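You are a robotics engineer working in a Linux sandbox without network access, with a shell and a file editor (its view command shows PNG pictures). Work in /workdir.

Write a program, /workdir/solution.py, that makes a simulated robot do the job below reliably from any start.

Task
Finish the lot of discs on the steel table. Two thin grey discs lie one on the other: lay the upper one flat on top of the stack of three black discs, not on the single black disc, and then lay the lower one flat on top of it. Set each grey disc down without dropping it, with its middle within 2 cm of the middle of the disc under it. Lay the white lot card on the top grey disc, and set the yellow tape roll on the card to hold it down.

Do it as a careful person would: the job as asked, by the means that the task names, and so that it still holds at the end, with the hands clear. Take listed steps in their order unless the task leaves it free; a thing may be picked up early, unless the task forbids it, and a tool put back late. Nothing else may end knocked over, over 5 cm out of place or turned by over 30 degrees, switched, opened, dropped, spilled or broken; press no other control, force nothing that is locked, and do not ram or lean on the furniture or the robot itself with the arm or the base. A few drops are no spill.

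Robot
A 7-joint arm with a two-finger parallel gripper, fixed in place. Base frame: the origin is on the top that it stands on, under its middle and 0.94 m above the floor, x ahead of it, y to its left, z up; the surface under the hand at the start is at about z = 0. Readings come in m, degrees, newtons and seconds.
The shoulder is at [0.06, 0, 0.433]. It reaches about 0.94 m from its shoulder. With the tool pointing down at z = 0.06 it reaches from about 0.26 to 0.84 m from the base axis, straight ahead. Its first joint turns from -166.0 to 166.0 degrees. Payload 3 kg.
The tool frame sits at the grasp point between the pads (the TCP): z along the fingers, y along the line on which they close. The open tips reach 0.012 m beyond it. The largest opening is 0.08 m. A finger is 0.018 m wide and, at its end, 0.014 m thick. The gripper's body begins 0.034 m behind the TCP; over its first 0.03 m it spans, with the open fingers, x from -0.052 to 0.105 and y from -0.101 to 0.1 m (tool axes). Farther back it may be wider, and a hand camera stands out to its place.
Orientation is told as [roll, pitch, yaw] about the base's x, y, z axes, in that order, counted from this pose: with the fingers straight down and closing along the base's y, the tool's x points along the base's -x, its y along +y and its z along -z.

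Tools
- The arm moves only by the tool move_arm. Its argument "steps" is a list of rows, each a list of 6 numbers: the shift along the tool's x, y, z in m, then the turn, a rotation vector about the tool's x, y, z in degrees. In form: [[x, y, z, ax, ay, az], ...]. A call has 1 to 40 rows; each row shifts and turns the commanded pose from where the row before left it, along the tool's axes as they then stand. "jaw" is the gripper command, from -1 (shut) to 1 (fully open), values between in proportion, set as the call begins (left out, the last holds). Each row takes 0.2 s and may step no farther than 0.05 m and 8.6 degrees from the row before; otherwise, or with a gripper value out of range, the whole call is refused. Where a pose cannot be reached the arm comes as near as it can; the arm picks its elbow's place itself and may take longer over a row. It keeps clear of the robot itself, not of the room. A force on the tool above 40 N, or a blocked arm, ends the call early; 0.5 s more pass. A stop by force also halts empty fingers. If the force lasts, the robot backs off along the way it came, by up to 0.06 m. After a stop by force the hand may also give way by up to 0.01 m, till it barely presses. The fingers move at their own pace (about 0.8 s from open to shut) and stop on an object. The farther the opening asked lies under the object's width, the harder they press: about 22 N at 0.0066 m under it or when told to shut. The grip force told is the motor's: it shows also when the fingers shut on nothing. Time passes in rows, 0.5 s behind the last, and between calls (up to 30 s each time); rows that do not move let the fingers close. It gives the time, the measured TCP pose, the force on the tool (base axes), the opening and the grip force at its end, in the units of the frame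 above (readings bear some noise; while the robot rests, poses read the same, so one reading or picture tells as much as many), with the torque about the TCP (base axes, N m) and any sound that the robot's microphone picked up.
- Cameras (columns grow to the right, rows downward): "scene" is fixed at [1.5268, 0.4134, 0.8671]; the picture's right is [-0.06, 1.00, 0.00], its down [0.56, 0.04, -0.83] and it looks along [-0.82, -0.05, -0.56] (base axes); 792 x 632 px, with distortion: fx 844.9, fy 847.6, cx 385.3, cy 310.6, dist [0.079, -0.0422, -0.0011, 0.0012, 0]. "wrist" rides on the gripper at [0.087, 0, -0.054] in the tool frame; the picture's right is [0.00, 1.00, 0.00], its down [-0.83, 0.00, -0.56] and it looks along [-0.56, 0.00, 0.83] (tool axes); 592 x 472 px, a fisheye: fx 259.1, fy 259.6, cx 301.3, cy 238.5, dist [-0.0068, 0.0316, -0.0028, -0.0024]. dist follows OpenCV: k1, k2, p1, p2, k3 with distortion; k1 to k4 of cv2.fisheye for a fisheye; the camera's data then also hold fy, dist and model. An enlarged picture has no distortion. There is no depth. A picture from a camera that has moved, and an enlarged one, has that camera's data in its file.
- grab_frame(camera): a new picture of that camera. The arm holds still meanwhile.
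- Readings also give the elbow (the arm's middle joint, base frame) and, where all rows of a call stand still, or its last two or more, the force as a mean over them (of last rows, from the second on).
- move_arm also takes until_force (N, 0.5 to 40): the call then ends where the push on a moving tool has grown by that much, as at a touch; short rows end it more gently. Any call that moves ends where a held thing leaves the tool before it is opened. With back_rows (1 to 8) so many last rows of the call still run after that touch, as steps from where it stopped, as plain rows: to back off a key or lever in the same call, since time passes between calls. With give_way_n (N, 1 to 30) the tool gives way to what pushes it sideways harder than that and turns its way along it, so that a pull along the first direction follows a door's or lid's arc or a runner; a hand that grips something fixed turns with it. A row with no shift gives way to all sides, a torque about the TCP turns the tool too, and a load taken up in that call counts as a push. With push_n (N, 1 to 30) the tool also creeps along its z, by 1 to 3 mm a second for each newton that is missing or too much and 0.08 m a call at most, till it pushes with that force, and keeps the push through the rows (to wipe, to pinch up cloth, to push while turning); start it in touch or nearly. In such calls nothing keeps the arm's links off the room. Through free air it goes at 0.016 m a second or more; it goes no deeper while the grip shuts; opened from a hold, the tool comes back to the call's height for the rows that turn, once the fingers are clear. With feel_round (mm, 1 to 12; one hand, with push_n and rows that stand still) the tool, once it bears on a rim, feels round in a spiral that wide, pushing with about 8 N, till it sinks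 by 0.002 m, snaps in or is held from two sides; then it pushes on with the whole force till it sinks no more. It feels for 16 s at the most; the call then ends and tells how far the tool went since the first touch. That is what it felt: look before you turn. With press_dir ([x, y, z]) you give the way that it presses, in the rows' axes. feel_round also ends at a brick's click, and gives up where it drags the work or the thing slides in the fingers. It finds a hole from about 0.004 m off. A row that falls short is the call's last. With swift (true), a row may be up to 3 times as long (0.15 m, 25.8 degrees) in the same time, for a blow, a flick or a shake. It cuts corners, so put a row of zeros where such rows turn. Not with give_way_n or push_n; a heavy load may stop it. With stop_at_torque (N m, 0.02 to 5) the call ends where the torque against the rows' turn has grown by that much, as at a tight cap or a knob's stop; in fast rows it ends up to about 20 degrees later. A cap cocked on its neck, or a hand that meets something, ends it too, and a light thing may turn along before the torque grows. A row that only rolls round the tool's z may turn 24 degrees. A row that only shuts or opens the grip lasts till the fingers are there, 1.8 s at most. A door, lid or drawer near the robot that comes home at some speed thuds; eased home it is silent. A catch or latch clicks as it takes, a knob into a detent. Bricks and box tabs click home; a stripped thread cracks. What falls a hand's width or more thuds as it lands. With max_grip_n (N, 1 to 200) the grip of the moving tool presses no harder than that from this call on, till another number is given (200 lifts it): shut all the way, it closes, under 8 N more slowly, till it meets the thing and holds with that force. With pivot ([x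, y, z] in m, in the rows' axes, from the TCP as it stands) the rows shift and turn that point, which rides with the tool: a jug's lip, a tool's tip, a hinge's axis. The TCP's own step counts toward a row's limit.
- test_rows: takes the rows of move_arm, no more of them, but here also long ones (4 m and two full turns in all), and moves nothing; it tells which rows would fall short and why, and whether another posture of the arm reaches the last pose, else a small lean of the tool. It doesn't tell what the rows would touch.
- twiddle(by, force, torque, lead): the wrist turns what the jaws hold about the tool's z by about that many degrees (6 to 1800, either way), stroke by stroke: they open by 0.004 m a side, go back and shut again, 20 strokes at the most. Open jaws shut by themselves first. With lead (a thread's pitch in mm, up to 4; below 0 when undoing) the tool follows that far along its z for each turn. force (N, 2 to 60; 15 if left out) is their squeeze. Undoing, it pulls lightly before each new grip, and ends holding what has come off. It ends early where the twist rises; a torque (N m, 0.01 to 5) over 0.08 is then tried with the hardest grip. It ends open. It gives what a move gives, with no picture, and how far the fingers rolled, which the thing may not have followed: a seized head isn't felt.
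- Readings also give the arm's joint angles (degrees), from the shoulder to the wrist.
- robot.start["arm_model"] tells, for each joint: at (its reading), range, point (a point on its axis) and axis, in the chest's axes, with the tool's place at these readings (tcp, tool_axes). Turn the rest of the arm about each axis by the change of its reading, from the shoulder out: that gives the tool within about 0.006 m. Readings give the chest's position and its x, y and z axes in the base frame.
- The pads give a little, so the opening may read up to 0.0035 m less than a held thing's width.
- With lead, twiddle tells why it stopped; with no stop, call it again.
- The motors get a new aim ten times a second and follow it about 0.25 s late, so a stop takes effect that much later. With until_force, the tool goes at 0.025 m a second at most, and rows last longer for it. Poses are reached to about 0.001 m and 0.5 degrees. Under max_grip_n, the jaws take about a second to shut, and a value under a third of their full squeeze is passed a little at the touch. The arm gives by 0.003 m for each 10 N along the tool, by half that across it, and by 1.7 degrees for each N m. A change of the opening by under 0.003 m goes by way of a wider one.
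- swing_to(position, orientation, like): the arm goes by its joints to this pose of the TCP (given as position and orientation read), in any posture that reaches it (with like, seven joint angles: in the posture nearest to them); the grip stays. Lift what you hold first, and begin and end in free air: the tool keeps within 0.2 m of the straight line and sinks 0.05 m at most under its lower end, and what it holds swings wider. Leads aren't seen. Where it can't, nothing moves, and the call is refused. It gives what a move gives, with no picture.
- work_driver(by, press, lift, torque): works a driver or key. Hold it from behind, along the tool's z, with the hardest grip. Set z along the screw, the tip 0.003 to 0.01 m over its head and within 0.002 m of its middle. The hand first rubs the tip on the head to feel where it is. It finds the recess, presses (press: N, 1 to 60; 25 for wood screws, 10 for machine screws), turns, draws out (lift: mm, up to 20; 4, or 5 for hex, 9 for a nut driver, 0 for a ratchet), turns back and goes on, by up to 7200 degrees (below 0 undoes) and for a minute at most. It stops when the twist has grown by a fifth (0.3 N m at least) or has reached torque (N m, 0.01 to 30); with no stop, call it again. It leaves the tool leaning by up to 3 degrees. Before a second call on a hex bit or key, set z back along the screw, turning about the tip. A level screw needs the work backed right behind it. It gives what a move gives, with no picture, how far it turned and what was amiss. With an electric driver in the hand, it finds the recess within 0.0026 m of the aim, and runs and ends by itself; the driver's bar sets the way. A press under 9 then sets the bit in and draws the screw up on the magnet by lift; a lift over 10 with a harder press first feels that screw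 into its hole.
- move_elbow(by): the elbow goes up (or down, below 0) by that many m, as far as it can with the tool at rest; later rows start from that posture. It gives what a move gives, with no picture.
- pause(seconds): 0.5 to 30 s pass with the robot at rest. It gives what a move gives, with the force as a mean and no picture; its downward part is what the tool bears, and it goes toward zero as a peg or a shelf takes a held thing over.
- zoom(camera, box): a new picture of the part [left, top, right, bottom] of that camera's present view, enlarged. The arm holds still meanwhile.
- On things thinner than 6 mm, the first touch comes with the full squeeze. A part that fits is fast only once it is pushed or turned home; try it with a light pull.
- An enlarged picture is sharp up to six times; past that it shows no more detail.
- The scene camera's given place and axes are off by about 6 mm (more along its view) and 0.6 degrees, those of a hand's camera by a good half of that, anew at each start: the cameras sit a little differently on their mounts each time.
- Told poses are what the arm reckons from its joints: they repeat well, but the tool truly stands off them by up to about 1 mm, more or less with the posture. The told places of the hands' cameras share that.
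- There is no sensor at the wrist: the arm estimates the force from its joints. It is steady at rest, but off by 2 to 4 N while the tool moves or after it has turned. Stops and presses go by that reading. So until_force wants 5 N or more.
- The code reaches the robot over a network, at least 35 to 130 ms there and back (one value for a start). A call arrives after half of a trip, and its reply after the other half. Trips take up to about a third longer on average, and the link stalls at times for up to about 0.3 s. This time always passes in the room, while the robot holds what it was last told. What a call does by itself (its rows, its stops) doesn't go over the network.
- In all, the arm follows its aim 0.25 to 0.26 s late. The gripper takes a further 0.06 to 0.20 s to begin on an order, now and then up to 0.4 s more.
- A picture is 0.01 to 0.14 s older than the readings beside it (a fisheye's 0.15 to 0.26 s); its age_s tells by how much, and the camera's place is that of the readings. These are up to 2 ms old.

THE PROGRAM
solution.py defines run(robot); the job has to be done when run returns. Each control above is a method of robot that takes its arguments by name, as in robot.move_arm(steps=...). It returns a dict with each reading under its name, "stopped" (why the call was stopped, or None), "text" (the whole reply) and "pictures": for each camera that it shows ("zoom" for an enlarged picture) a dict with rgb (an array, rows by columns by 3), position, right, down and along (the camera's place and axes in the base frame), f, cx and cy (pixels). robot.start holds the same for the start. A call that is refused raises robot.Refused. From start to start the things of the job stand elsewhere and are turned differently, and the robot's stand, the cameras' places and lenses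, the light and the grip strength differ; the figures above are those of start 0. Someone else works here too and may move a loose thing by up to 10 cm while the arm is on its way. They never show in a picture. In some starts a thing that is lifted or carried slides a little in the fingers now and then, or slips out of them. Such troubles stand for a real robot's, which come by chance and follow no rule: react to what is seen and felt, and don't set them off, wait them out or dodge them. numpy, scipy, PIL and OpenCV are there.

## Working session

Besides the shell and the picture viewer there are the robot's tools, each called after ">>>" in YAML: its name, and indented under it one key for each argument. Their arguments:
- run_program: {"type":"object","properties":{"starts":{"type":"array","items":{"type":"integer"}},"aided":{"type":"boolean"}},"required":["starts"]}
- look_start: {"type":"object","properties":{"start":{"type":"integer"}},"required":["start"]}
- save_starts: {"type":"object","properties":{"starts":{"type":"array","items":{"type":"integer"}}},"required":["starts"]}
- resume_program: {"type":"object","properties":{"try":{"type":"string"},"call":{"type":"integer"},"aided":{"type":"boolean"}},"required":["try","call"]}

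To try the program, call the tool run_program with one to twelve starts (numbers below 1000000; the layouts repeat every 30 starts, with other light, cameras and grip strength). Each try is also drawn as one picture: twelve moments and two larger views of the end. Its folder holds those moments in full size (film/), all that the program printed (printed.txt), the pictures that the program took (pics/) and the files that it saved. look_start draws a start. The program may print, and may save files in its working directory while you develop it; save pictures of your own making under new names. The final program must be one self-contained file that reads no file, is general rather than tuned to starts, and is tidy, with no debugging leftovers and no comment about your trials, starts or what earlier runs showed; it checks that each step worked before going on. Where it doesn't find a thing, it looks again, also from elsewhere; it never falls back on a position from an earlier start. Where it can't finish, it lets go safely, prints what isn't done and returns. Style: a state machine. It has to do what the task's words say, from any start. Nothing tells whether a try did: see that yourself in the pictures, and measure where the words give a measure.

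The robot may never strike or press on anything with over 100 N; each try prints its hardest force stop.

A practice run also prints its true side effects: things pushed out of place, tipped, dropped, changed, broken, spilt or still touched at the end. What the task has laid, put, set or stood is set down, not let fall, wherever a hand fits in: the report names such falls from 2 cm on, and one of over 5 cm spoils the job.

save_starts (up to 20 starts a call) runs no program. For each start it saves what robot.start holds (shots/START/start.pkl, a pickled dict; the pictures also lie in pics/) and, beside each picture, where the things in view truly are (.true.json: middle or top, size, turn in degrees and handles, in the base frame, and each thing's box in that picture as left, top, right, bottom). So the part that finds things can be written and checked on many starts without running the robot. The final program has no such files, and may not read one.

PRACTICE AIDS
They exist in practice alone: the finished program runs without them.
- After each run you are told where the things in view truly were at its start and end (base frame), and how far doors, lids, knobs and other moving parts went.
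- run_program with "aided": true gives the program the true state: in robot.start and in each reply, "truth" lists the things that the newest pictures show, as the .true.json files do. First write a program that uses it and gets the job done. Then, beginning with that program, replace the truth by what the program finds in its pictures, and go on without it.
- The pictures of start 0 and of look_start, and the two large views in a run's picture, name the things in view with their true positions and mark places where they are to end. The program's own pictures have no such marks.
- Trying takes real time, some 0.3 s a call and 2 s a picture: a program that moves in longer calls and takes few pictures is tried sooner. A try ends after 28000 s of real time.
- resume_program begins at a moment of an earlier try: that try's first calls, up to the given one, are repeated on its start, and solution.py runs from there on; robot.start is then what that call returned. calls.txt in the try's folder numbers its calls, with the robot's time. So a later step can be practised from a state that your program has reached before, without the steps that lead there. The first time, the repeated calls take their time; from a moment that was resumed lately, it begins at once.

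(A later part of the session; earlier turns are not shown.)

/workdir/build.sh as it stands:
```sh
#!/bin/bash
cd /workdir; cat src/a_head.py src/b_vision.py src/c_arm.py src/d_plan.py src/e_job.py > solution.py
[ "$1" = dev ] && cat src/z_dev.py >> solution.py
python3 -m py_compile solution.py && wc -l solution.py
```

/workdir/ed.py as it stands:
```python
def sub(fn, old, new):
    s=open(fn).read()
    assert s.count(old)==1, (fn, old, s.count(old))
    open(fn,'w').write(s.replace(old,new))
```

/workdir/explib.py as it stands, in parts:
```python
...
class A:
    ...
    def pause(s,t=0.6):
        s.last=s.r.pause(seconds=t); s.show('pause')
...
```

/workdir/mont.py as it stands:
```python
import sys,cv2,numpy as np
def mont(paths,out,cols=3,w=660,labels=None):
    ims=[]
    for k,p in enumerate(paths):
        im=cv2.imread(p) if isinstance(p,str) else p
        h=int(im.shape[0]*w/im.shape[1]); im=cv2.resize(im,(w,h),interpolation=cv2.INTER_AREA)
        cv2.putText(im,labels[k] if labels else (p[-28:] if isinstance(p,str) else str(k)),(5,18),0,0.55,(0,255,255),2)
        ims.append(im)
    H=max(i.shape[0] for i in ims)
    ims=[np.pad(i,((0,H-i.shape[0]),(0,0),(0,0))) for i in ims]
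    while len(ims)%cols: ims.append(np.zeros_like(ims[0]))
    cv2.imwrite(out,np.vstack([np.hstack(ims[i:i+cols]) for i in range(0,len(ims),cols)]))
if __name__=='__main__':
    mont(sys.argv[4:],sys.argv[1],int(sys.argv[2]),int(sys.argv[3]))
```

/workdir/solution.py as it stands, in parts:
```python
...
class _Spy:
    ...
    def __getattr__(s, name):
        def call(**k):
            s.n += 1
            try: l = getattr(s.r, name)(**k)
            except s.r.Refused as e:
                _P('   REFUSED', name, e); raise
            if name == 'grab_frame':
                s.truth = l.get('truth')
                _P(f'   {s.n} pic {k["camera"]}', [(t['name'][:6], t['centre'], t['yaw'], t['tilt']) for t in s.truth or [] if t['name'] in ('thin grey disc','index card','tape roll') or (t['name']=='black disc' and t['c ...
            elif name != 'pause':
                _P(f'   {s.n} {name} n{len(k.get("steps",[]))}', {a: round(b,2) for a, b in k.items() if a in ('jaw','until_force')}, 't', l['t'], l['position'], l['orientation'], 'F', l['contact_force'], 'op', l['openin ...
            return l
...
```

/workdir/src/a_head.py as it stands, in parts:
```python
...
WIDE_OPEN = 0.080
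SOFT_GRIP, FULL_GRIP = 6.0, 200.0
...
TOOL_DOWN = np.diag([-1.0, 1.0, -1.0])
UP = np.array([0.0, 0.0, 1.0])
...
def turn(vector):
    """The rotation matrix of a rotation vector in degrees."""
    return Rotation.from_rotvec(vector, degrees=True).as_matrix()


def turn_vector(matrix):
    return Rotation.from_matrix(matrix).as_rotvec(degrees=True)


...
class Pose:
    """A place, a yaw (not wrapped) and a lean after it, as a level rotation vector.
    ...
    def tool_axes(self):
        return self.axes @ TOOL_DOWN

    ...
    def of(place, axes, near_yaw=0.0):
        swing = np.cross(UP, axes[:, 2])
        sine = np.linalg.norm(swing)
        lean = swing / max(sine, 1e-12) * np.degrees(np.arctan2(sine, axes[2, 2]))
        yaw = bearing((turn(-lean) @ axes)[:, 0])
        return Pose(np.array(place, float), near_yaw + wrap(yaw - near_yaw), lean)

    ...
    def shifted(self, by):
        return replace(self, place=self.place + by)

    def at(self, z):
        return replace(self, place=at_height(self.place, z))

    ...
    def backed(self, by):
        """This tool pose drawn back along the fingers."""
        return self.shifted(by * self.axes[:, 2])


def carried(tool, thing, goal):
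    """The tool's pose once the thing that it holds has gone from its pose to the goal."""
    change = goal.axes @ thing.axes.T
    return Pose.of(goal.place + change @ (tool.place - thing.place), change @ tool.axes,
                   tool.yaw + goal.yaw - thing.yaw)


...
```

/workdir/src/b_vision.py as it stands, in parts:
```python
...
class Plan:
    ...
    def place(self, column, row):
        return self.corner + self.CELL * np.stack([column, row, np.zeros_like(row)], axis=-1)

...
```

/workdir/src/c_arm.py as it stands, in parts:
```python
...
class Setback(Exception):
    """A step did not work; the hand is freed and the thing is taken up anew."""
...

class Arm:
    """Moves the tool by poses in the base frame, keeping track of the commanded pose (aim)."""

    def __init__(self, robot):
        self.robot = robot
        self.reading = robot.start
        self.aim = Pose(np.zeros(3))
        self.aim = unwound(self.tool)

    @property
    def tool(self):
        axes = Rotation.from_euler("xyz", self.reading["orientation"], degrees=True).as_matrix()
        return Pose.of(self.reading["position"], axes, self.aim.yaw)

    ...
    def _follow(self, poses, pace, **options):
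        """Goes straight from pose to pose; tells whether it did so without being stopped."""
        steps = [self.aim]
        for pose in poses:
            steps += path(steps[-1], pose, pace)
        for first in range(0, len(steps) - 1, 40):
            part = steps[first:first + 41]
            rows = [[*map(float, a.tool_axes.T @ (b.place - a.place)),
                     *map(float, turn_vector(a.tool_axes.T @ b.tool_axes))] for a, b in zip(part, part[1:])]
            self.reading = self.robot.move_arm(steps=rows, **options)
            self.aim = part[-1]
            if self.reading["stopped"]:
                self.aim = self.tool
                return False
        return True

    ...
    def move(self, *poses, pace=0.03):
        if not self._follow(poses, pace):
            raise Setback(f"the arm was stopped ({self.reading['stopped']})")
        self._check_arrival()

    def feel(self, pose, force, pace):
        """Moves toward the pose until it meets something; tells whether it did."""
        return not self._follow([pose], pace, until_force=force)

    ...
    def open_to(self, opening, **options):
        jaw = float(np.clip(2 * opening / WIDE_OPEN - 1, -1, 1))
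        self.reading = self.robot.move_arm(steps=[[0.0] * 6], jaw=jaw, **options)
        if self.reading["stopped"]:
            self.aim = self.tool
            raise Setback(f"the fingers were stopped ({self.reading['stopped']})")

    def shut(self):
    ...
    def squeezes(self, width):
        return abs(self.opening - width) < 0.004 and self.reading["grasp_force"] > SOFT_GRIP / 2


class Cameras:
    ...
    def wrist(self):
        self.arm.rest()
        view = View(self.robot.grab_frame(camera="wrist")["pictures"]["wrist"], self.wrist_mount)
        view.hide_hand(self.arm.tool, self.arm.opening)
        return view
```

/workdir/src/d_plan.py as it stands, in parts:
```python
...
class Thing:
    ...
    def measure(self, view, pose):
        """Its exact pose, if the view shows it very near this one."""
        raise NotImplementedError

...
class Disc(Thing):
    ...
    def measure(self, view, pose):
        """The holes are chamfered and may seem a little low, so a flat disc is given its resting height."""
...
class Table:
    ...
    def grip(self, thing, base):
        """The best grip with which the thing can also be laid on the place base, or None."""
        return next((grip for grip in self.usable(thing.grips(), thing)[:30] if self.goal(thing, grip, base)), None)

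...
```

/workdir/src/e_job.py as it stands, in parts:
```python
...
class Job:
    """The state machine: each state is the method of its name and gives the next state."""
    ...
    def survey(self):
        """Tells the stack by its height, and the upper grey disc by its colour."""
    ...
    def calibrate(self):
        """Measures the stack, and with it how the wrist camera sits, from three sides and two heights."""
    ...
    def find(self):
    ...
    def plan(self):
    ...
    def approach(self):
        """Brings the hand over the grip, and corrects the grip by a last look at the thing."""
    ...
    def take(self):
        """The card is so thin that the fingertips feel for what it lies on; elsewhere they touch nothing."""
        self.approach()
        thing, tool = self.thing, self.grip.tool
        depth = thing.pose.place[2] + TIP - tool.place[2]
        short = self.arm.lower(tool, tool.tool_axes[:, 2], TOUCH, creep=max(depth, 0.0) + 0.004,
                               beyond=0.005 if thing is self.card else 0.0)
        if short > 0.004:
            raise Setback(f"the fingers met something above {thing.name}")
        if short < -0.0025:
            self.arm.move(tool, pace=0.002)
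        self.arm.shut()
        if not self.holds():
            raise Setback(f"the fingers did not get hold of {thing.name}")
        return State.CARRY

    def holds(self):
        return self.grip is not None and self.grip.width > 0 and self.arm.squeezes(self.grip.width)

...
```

```bash
cd /workdir && cat > src/z_probe.py <<'EOF'

def run(robot):
    j=Job(robot); out=open('log.txt','w'); P=lambda *x: print(*x,file=out,flush=True)
    j.survey(); j.calibrate(); j.find(); j.plan(); j.approach()
    a=j.arm; th=j.thing; rng=np.random.default_rng(1)
    methods={'A':(0.0,(6,200)),'B':(0.0,(6,11,17,24,200)),'C':(0.0025,(6,200)),'D':(0.0025,(200,))}
    for rep in range(12):
        a.move(j.grip.tool.backed(0.05),pace=0.02); v=j.cameras.wrist(); p=th.measure(v,th.pose)
        j.grip=replace(j.grip,tool=carried(j.grip.tool,th.pose,p)); th.pose=p
        for name,(up,seq) in methods.items():
            t=j.grip.tool.shifted(up*UP+np.r_[rng.uniform(-0.0005,0.0005,2),0])
            a.move(t.at(0.042),pace=0.01)
            if a.feel(t,6,0.002):
                P(name,'missed'); a.move(a.aim.at(0.045),pace=0.005); continue
            z=a.tool.place[2]; res='ok'
            for g in seq:
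                a.reading=l=robot.move_arm(steps=[[0.0]*6],jaw=-1,max_grip_n=g)
                if l['stopped']: res=f'STOP at {g}'; a.aim=a.tool; break
            P(name,res,f'z {z*1000:.1f} {a.tool.place[2]*1000:.1f}',l['contact_force'],l['torque'],l['opening'],l['grasp_force'])
            a.reading=l=robot.move_arm(steps=[[0.0]*6],jaw=0.4)
            if l['stopped']: P(name,'stop on opening'); a.aim=a.tool
            a.move(a.aim.at(0.045),pace=0.005)
EOF
cat src/a_head.py src/b_vision.py src/c_arm.py src/d_plan.py src/e_job.py src/z_probe.py > solution.py
```

```text
(no output)
```

>>> run_program:
  starts: [3,16,28]
  aided: true

```text
start 3: the program ran to its end; ended at 689 s after 373 calls; force stops 1, the hardest at 40 N; side effects: none; picture: runs/014_start3/film.png
truly, at the start (base frame, m): thin grey disc middle [0.29, 0.318, 0.02], turned -135.0 degrees; black disc middle [0.746, 0.322, 0.05], turned -125.0 degrees; thin grey disc middle [0.325, 0.269, 0.007], turned -135.0 degrees; index card middle [0.447, 0.525, 0.001], turned -160.0 degrees; tape roll middle [0.516, 0.375, 0.02], turned -135.0 degrees
truly, at the end (base frame, m): thin grey disc middle [0.299, 0.322, 0.02], turned -136.0 degrees; black disc middle [0.746, 0.322, 0.05], turned -125.0 degrees; thin grey disc middle [0.325, 0.269, 0.007], turned -135.0 degrees; index card middle [0.447, 0.525, 0.001], turned -160.0 degrees; tape roll middle [0.516, 0.375, 0.02], turned -135.0 degrees; black disc middle [0.744, 0.324, 0.01], turned -127.0 degrees; black disc middle [0.746, 0.319, 0.03], turned -125.0 degrees; marker quill middle [0.527, -0.039, 0.223], slid to -0.0 (shut 0.0, open 0.055)
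truly, parts that move: marker quill slides from 0 (shut) to 55 (open) mm: -0 at the start, -0 to -0 on the way, -0 at the end; marker head turns from -100 (shut) to 100 (open) degrees: 0 at the start, 0 to 0 on the way, 0 at the end

start 16: the program ran to its end; ended at 250 s after 220 calls; force stops 9, the hardest at 40 N; side effects: none; picture: runs/014_start16/film.png
truly, at the start (base frame, m): thin grey disc middle [0.29, 0.318, 0.02], turned -135.0 degrees; black disc middle [0.746, 0.322, 0.05], turned -125.0 degrees; thin grey disc middle [0.325, 0.269, 0.007], turned -135.0 degrees; index card middle [0.575, 0.64, 0.001], turned -158.0 degrees; tape roll middle [0.558, 0.472, 0.02], turned 14.0 degrees; marker quill middle [0.527, -0.039, 0.223], slid to -0.0 (shut 0.0, open 0.055); air valve middle [0.75, 0.042, 0.023], turned -115.0 degrees; black disc middle [0.746, 0.319, 0.03], turned -125.0 degrees; marker head middle [0.437, -0.129, 0.304], turned to 0.0 degrees (shut -100.0, open 100.0); black disc middle [0.744, 0.324, 0.01], turned -127.0 degrees; black disc middle [1.004, 0.071, 0.01], turned -105.0 degrees
truly, at the end (base frame, m): thin grey disc middle [0.29, 0.318, 0.02], turned -135.0 degrees; black disc middle [0.746, 0.322, 0.05], turned -125.0 degrees; thin grey disc middle [0.325, 0.269, 0.007], turned -135.0 degrees; index card middle [0.575, 0.64, 0.001], turned -158.0 degrees; tape roll middle [0.558, 0.472, 0.02], turned 14.0 degrees; black disc middle [0.744, 0.324, 0.01], turned -127.0 degrees; black disc middle [0.746, 0.319, 0.03], turned -125.0 degrees; marker quill middle [0.527, -0.039, 0.223], slid to -0.0 (shut 0.0, open 0.055)
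truly, parts that move: marker quill slides from 0 (shut) to 55 (open) mm: -0 at the start, -0 to -0 on the way, -0 at the end; marker head turns from -100 (shut) to 100 (open) degrees: 0 at the start, 0 to 0 on the way, 0 at the end

start 28: the program ran to its end; ended at 671 s after 372 calls; force stops 2, the hardest at 40 N; side effects: none; picture: runs/014_start28/film.png
truly, at the start (base frame, m): thin grey disc middle [0.29, 0.318, 0.02], turned -135.0 degrees; black disc middle [0.746, 0.322, 0.05], turned -125.0 degrees; thin grey disc middle [0.325, 0.269, 0.007], turned -135.0 degrees; index card middle [0.449, 0.562, 0.001], turned -143.0 degrees; tape roll middle [0.649, 0.554, 0.02], turned 130.0 degrees; marker quill middle [0.527, -0.039, 0.223], slid to -0.0 (shut 0.0, open 0.055); air valve middle [0.75, 0.042, 0.023], turned -115.0 degrees; marker head middle [0.437, -0.129, 0.304], turned to 0.0 degrees (shut -100.0, open 100.0); black disc middle [0.746, 0.319, 0.03], turned -125.0 degrees; black disc middle [0.744, 0.324, 0.01], turned -127.0 degrees; black disc middle [1.004, 0.071, 0.01], turned -105.0 degrees
truly, at the end (base frame, m): thin grey disc middle [0.306, 0.313, 0.02], turned -136.0 degrees; black disc middle [0.746, 0.322, 0.05], turned -125.0 degrees; thin grey disc middle [0.325, 0.269, 0.007], turned -135.0 degrees; index card middle [0.449, 0.562, 0.001], turned -143.0 degrees; tape roll middle [0.649, 0.554, 0.02], turned 130.0 degrees; black disc middle [0.744, 0.324, 0.01], turned -127.0 degrees; black disc middle [0.746, 0.319, 0.03], turned -125.0 degrees; marker quill middle [0.527, -0.039, 0.223], slid to -0.0 (shut 0.0, open 0.055)
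truly, parts that move: marker quill slides from 0 (shut) to 55 (open) mm: -0 at the start, -0 to -0 on the way, -0 at the end; marker head turns from -100 (shut) to 100 (open) degrees: 0 at the start, 0 to 0 on the way, 0 at the end
```

```bash
cd /workdir; cat runs/014_*/log.txt | awk '{print $1,$2,($2=="STOP"?$4:"")}' | sort | uniq -c; grep -h STOP runs/014_*/log.txt; head -20 runs/014_start3/log.txt
```

```text
     12 A missed 
     24 A ok 
      1 B STOP 24
     12 B missed 
     23 B ok 
      2 B stop 
     13 C missed 
     23 C ok 
     12 D missed 
     24 D ok 
B STOP at 24 z 25.5 25.4 [3.8, 0.2, 0.6] [-0.03, 0.34, 0.09] 0.0614 0.1
A ok z 26.3 26.1 [-4.2, -2.7, -1.1] [0.04, -0.79, -0.11] 0.0463 23.1
B ok z 26.4 26.1 [-1.3, -4.2, 1.0] [0.07, -0.5, -0.06] 0.0463 22.7
C ok z 28.7 28.8 [-2.0, -0.5, 0.8] [-0.09, -0.35, -0.03] 0.0463 23.1
D ok z 28.5 28.4 [-3.7, -1.1, 1.0] [-0.05, -0.43, -0.1] 0.0463 23.2
A ok z 26.2 26.3 [-3.5, -2.3, 2.5] [0.31, 0.58, -0.09] 0.0463 23.0
B ok z 26.2 26.4 [-4.7, -0.9, 0.5] [0.08, 0.5, -0.02] 0.0463 23.0
C ok z 28.0 27.9 [-1.7, -3.0, -3.3] [-0.03, -0.48, -0.1] 0.0463 23.6
D ok z 28.4 28.2 [-0.3, 0.0, 0.1] [0.03, -0.5, -0.26] 0.0463 22.8
A ok z 26.0 26.1 [-3.1, -0.9, 2.9] [0.04, 0.59, -0.05] 0.0463 23.1
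B ok z 25.8 25.6 [-2.9, -2.1, 0.7] [0.0, -0.63, -0.13] 0.0465 22.7
C ok z 27.8 27.8 [-3.0, -1.1, 2.0] [0.02, 0.59, 0.03] 0.0463 22.9
D ok z 28.3 28.0 [-1.0, -2.4, 1.7] [0.13, 0.5, 0.18] 0.0463 22.9
A ok z 25.6 25.1 [-3.8, -1.7, 0.9] [0.11, 0.57, -0.11] 0.0465 22.5
B ok z 25.7 25.4 [-2.0, -1.2, 1.1] [-0.03, -0.5, -0.05] 0.0463 22.8
C ok z 27.7 27.1 [0.5, -4.8, 1.3] [0.01, -0.13, 0.23] 0.0465 22.8
D ok z 27.8 27.9 [-1.4, -0.1, -0.3] [-0.05, -0.49, 0.02] 0.0463 23.0
A ok z 25.3 25.2 [-2.0, -2.8, 1.2] [-0.15, -0.39, -0.18] 0.0463 23.1
B ok z 25.3 25.2 [-3.8, -2.7, 0.2] [0.17, -0.59, -0.11] 0.0465 22.9
C ok z 27.3 27.1 [0.3, -1.6, -0.1] [0.21, -0.54, -0.06] 0.0463 23.2
D ok z 27.8 27.5 [-1.8, 1.2, -0.6] [-0.08, -0.38, -0.12] 0.0463 22.9
```

```bash
cd /workdir; ls runs/014_start16 runs/014_start16/pics | head -50; sed -n 20,50p runs/014_start16/calls.txt | cut -c1-250; head -5 runs/014_start16/log.txt; grep -n -E "missed|stop" runs/014_start3/log.txt runs/014_start28/log.txt
```

```text
runs/014_start16:
calls.txt
film
film.png
log.txt
pics
printed.txt
solution.py

runs/014_start16/pics:
000_scene.json
000_scene.png
000_wrist.json
000_wrist.png
005_wrist.json
005_wrist.png
009_wrist.json
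009_wrist.png
014_wrist.json
014_wrist.png
017_wrist.json
017_wrist.png
022_wrist.json
022_wrist.png
025_wrist.json
025_wrist.png
030_wrist.json
030_wrist.png
036_wrist.json
036_wrist.png
041_wrist.json
041_wrist.png
070_wrist.json
070_wrist.png
088_wrist.json
088_wrist.png
106_wrist.json
106_wrist.png
123_wrist.json
123_wrist.png
140_wrist.json
140_wrist.png
157_wrist.json
157_wrist.png
174_wrist.json
174_wrist.png
190_wrist.json
190_wrist.png
207_wrist.json
207_wrist.png
20 27.2 s pause
21 27.3 s grab_frame
22 28.6 s move_arm
23 31.3 s swing_to
24 32.3 s pause
25 32.4 s grab_frame
26 35.9 s swing_to
27 37.1 s move_arm
28 39.5 s move_arm
29 40.5 s pause
30 40.6 s grab_frame
31 41.4 s move_arm
32 42.2 s move_arm
33 43.3 s pause
34 43.4 s grab_frame
35 44.8 s move_arm
36 47.0 s move_arm
37 52.6 s move_arm
38 53.9 s move_arm
39 54.9 s move_arm
40 56.2 s move_arm
41 57.0 s move_arm
42 59.2 s move_arm
43 64.8 s move_arm
44 65.6 s move_arm
45 66.9 s move_arm
46 68.2 s move_arm
47 69.5 s move_arm
48 70.6 s move_arm
49 72.0 s move_arm
50 72.8 s move_arm
A ok z 26.3 26.1 [-2.9, 1.1, 0.4] [-0.01, 0.99, -0.08] 0.0463 35.2
B ok z 26.7 26.3 [1.3, -4.8, -1.1] [0.22, -0.76, -0.09] 0.0463 35.4
B stop on opening
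C missed
D missed
runs/014_start3/log.txt:27:B stop on opening
runs/014_start3/log.txt:35:B missed
runs/014_start28/log.txt:33:A missed
runs/014_start28/log.txt:39:C missed
```

```bash
cd /workdir && sed -n 48,66p runs/014_start16/calls.txt | cut -c1-250; sed -n 24,38p runs/014_start3/log.txt; python3 mont.py v/m.png 2 700 runs/014_start16/pics/041_wrist.png runs/014_start16/pics/070_wrist.png runs/014_start16/pics/088_wrist.png runs/014_start16/pics/207_wrist.png
```

```text
48 70.6 s move_arm
49 72.0 s move_arm
50 72.8 s move_arm
51 74.3 s move_arm
52 75.3 s move_arm
53 76.1 s move_arm
54 77.4 s move_arm
55 78.4 s move_arm
56 79.4 s move_arm
57 80.5 s pause
58 80.6 s grab_frame
59 82.0 s move_arm
60 83.5 s move_arm
61 84.5 s move_arm
62 85.2 s move_arm
63 86.7 s move_arm
64 87.6 s move_arm
65 88.4 s move_arm
66 89.8 s move_arm
D ok z 27.0 27.0 [2.3, 0.4, 0.0] [-0.09, 0.76, -0.08] 0.0463 22.9
A ok z 25.2 25.1 [-3.5, -1.9, 4.5] [0.02, -0.4, -0.01] 0.0463 23.6
B ok z 25.2 25.1 [-1.4, 0.2, 4.9] [-0.26, 0.49, 0.01] 0.0463 22.9
B stop on opening
C ok z 29.1 29.1 [-0.6, 0.1, 0.7] [-0.12, 0.4, -0.05] 0.0463 23.4
D ok z 29.4 29.2 [-1.8, 1.0, 1.0] [0.03, 0.44, 0.01] 0.0463 22.8
A ok z 26.9 26.2 [-5.4, -1.9, 4.1] [-0.08, 0.54, 0.03] 0.0463 22.8
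B ok z 26.4 26.3 [-3.1, -1.5, 1.6] [0.2, 0.63, 0.0] 0.0463 23.0
C ok z 28.3 28.2 [-2.5, -1.3, -1.2] [-0.07, -0.46, 0.02] 0.0463 22.8
D ok z 28.7 28.8 [-3.7, -2.2, 0.1] [-0.07, 0.43, -0.02] 0.0463 22.8
A ok z 26.4 25.9 [-2.3, -1.7, 3.0] [0.12, 0.63, -0.1] 0.0463 22.7
B missed
C ok z 29.5 29.0 [-3.6, -1.9, 2.1] [0.01, -0.42, -0.05] 0.0463 22.9
D ok z 29.1 28.7 [-0.3, -2.1, -0.2] [0.02, -0.39, -0.16] 0.0463 23.4
A ok z 26.9 26.7 [-5.0, -1.3, 2.9] [0.23, 0.37, -0.04] 0.0463 23.2
```

View /workdir/v/m.png

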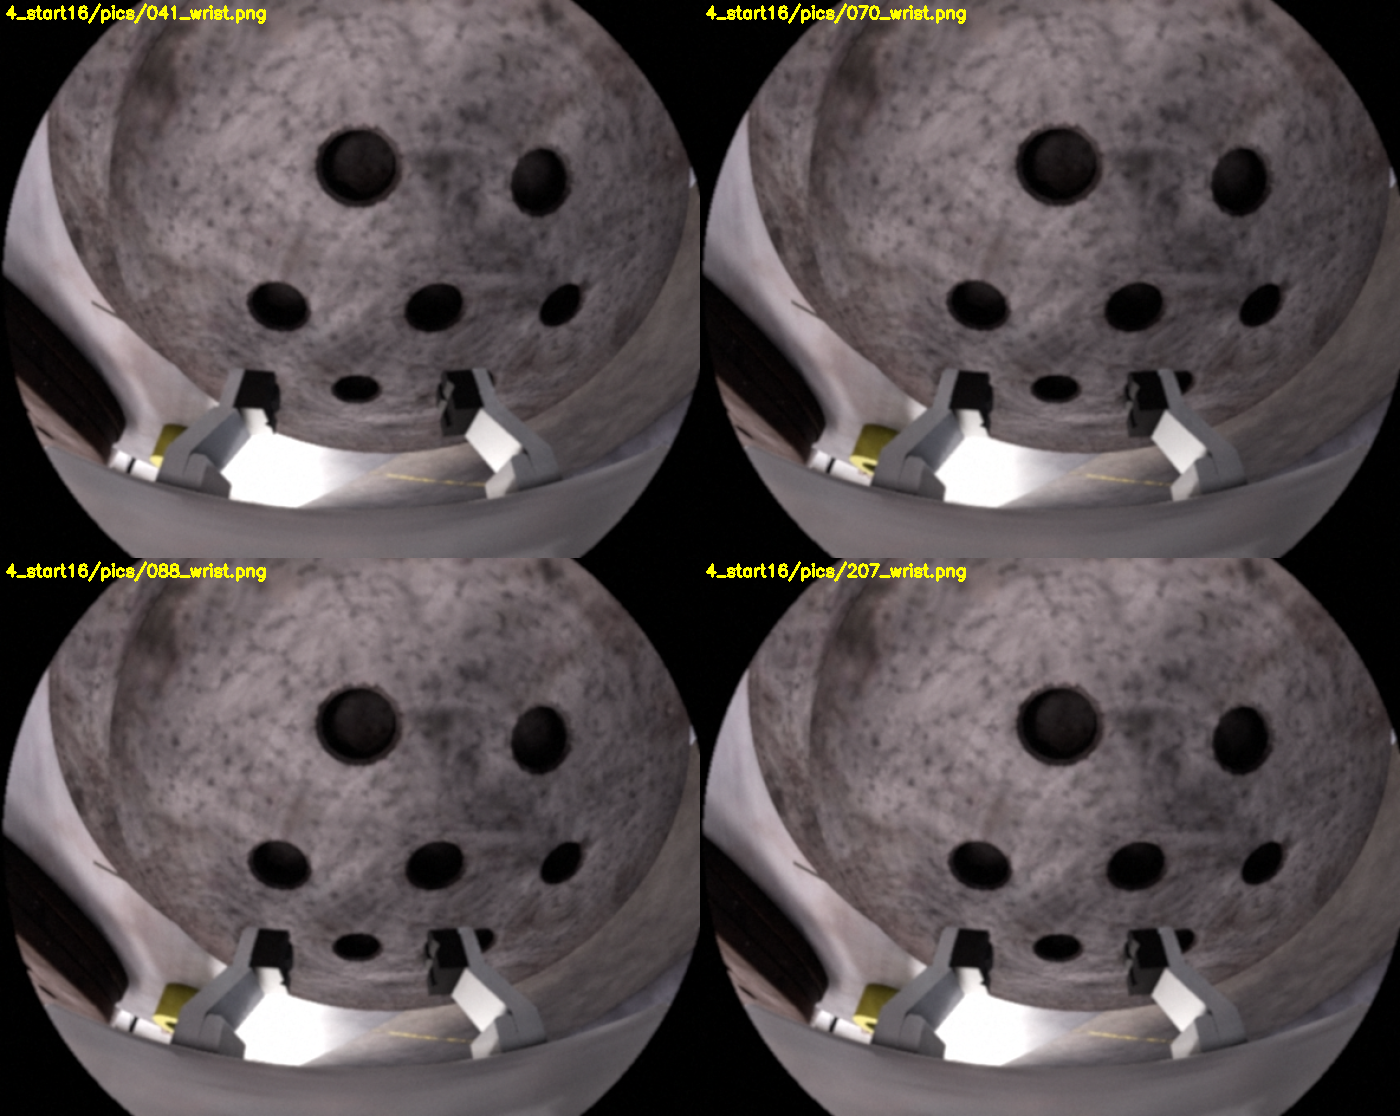

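```bash
cd /workdir && cat > solution.py <<'EOF'
import numpy as np
def run(robot):
    out=open('log.txt','w')
    def go(row,n=40):
        a=robot.pause(seconds=1); robot.move_arm(steps=[row]*n); b=robot.pause(seconds=1)
        print(row,n,np.round((np.array(b['position'])-a['position'])*1000,1),np.round(np.array(b['orientation'])-a['orientation'],2),file=out,flush=True)
    for v in (0.00004,0.00014,0.00016,0.00025):
        for k in range(3): go([0,0,-v,0,0,0])
        go([0,0,0.0001,0,0,0],1)
    for v in (0.04,0.14,0.004):
        for k in range(2): go([0,0,0,0,0,v])
EOF
```

```text
(no output)
```

>>> run_program:
  starts: [3]
  aided: true

```text
start 3: the program ran to its end; ended at 229 s after 66 calls; force stops 0; side effects: none; picture: runs/015_start3/film.png
truly, at the start (base frame, m): thin grey disc middle [0.29, 0.318, 0.02], turned -135.0 degrees; black disc middle [0.746, 0.322, 0.05], turned -125.0 degrees; thin grey disc middle [0.325, 0.269, 0.007], turned -135.0 degrees; index card middle [0.447, 0.525, 0.001], turned -160.0 degrees; tape roll middle [0.516, 0.375, 0.02], turned -135.0 degrees
truly, at the end (base frame, m): thin grey disc middle [0.29, 0.318, 0.02], turned -135.0 degrees; black disc middle [0.746, 0.322, 0.05], turned -125.0 degrees; thin grey disc middle [0.325, 0.269, 0.007], turned -135.0 degrees; index card middle [0.447, 0.525, 0.001], turned -160.0 degrees; tape roll middle [0.516, 0.375, 0.02], turned -135.0 degrees
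```

```bash
cd /workdir && cat runs/015*/log.txt
```

```text
[0, 0, -4e-05, 0, 0, 0] 40 [0. 0. 0.] [0. 0. 0.]
[0, 0, -4e-05, 0, 0, 0] 40 [0. 0. 0.] [0. 0. 0.]
[0, 0, -4e-05, 0, 0, 0] 40 [0. 0. 0.] [0. 0. 0.]
[0, 0, 0.0001, 0, 0, 0] 1 [0. 0. 0.] [0. 0. 0.]
[0, 0, -0.00014, 0, 0, 0] 40 [0.  0.  3.9] [0. 0. 0.]
[0, 0, -0.00014, 0, 0, 0] 40 [0.  0.1 3.9] [0. 0. 0.]
[0, 0, -0.00014, 0, 0, 0] 40 [0.1 0.  3.8] [0. 0. 0.]
[0, 0, 0.0001, 0, 0, 0] 1 [ 0.  -0.1  0. ] [0. 0. 0.]
[0, 0, -0.00016, 0, 0, 0] 40 [0.1 0.  7.9] [0. 0. 0.]
[0, 0, -0.00016, 0, 0, 0] 40 [0.3 0.3 8.7] [0. 0. 0.]
[0, 0, -0.00016, 0, 0, 0] 40 [-0.1 -0.1  7.7] [0. 0. 0.]
[0, 0, 0.0001, 0, 0, 0] 1 [0. 0. 0.] [0. 0. 0.]
[0, 0, -0.00025, 0, 0, 0] 40 [0. 0. 8.] [0. 0. 0.]
[0, 0, -0.00025, 0, 0, 0] 40 [ 0.3 -0.1  7.3] [0. 0. 0.]
[0, 0, -0.00025, 0, 0, 0] 40 [-0.9  0.3  7.9] [0. 0. 0.]
[0, 0, 0.0001, 0, 0, 0] 1 [0.1 0.  0. ] [0. 0. 0.]
[0, 0, 0, 0, 0, 0.04] 40 [0.1 0.  0. ] [ 0.   0.  -1.6]
[0, 0, 0, 0, 0, 0.04] 40 [ 0.  -0.4  0.8] [ 0.1  0.  -1.5]
[0, 0, 0, 0, 0, 0.14] 40 [ 0.   0.  -0.3] [ 0.   0.  -5.5]
[0, 0, 0, 0, 0, 0.14] 40 [ 0.1  0.2 -0.3] [ 0.   0.  -5.6]
[0, 0, 0, 0, 0, 0.004] 40 [0. 0. 0.] [0. 0. 0.]
[0, 0, 0, 0, 0, 0.004] 40 [0. 0. 0.] [0. 0. 0.]
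```

```bash
cd /workdir && python3 - <<'EOF'
from ed import sub
C='src/c_arm.py'; E='src/e_job.py'
sub(C,'''        for first in range(0, len(steps) - 1, 40):
            part = steps[first:first + 41]
            rows = [[*map(float, a.tool_axes.T @ (b.place - a.place)),
                     *map(float, turn_vector(a.tool_axes.T @ b.tool_axes))] for a, b in zip(part, part[1:])]
            self.reading = self.robot.move_arm(steps=rows, **options)
            self.aim = part[-1]
''','''        for first in range(1, len(steps), 40):
            aim, rows = self.aim, []
            for step in steps[first:first + 40]:
                row, aim = row_toward(aim, step)
                rows.append(row)
            self.reading = self.robot.move_arm(steps=rows, **options)
            self.aim = aim
''')
sub(C,'''class Arm:
''','''def row_toward(start, end):
    """The row of move_arm between two tool poses, rounded as the robot rounds it, and where it leads."""
    axes = start.tool_axes
    shift = np.round(axes.T @ (end.place - start.place), 4)
    swing = np.round(turn_vector(axes.T @ end.tool_axes), 2)
    reached = Pose.of(start.place + axes @ shift, axes @ turn(swing) @ TOOL_DOWN, end.yaw)
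    return shift.tolist() + swing.tolist(), reached


class Arm:
''')
sub(C,'''        jaw = float(np.clip(2 * opening / WIDE_OPEN - 1, -1, 1))
        self.reading = self.robot.move_arm(steps=[[0.0] * 6], jaw=jaw, **options)
        if self.reading["stopped"]:
            self.aim = self.tool
            raise Setback(f"the fingers were stopped ({self.reading['stopped']})")
''','''        """A stop by force halts the fingers, so the order is then given again."""
        jaw = float(np.clip(2 * opening / WIDE_OPEN - 1, -1, 1))
        for _ in range(3):
            self.reading = self.robot.move_arm(steps=[[0.0] * 6], jaw=jaw, **options)
            if not self.reading["stopped"]:
                return
            self.aim = self.tool
        raise Setback(f"the fingers were stopped ({self.reading['stopped']})")
''')
sub(C,'> SOFT_GRIP / 2','> SOFT_GRIP')
sub(E,'''        if not self.holds():
            raise Setback(f"the fingers did not get hold''','''        if not self.holds() or np.linalg.norm(self.arm.tool.place - tool.place) > 0.005:
            raise Setback(f"the fingers did not get hold''')
EOF
./build.sh dev
```

```text
1363 solution.py
```

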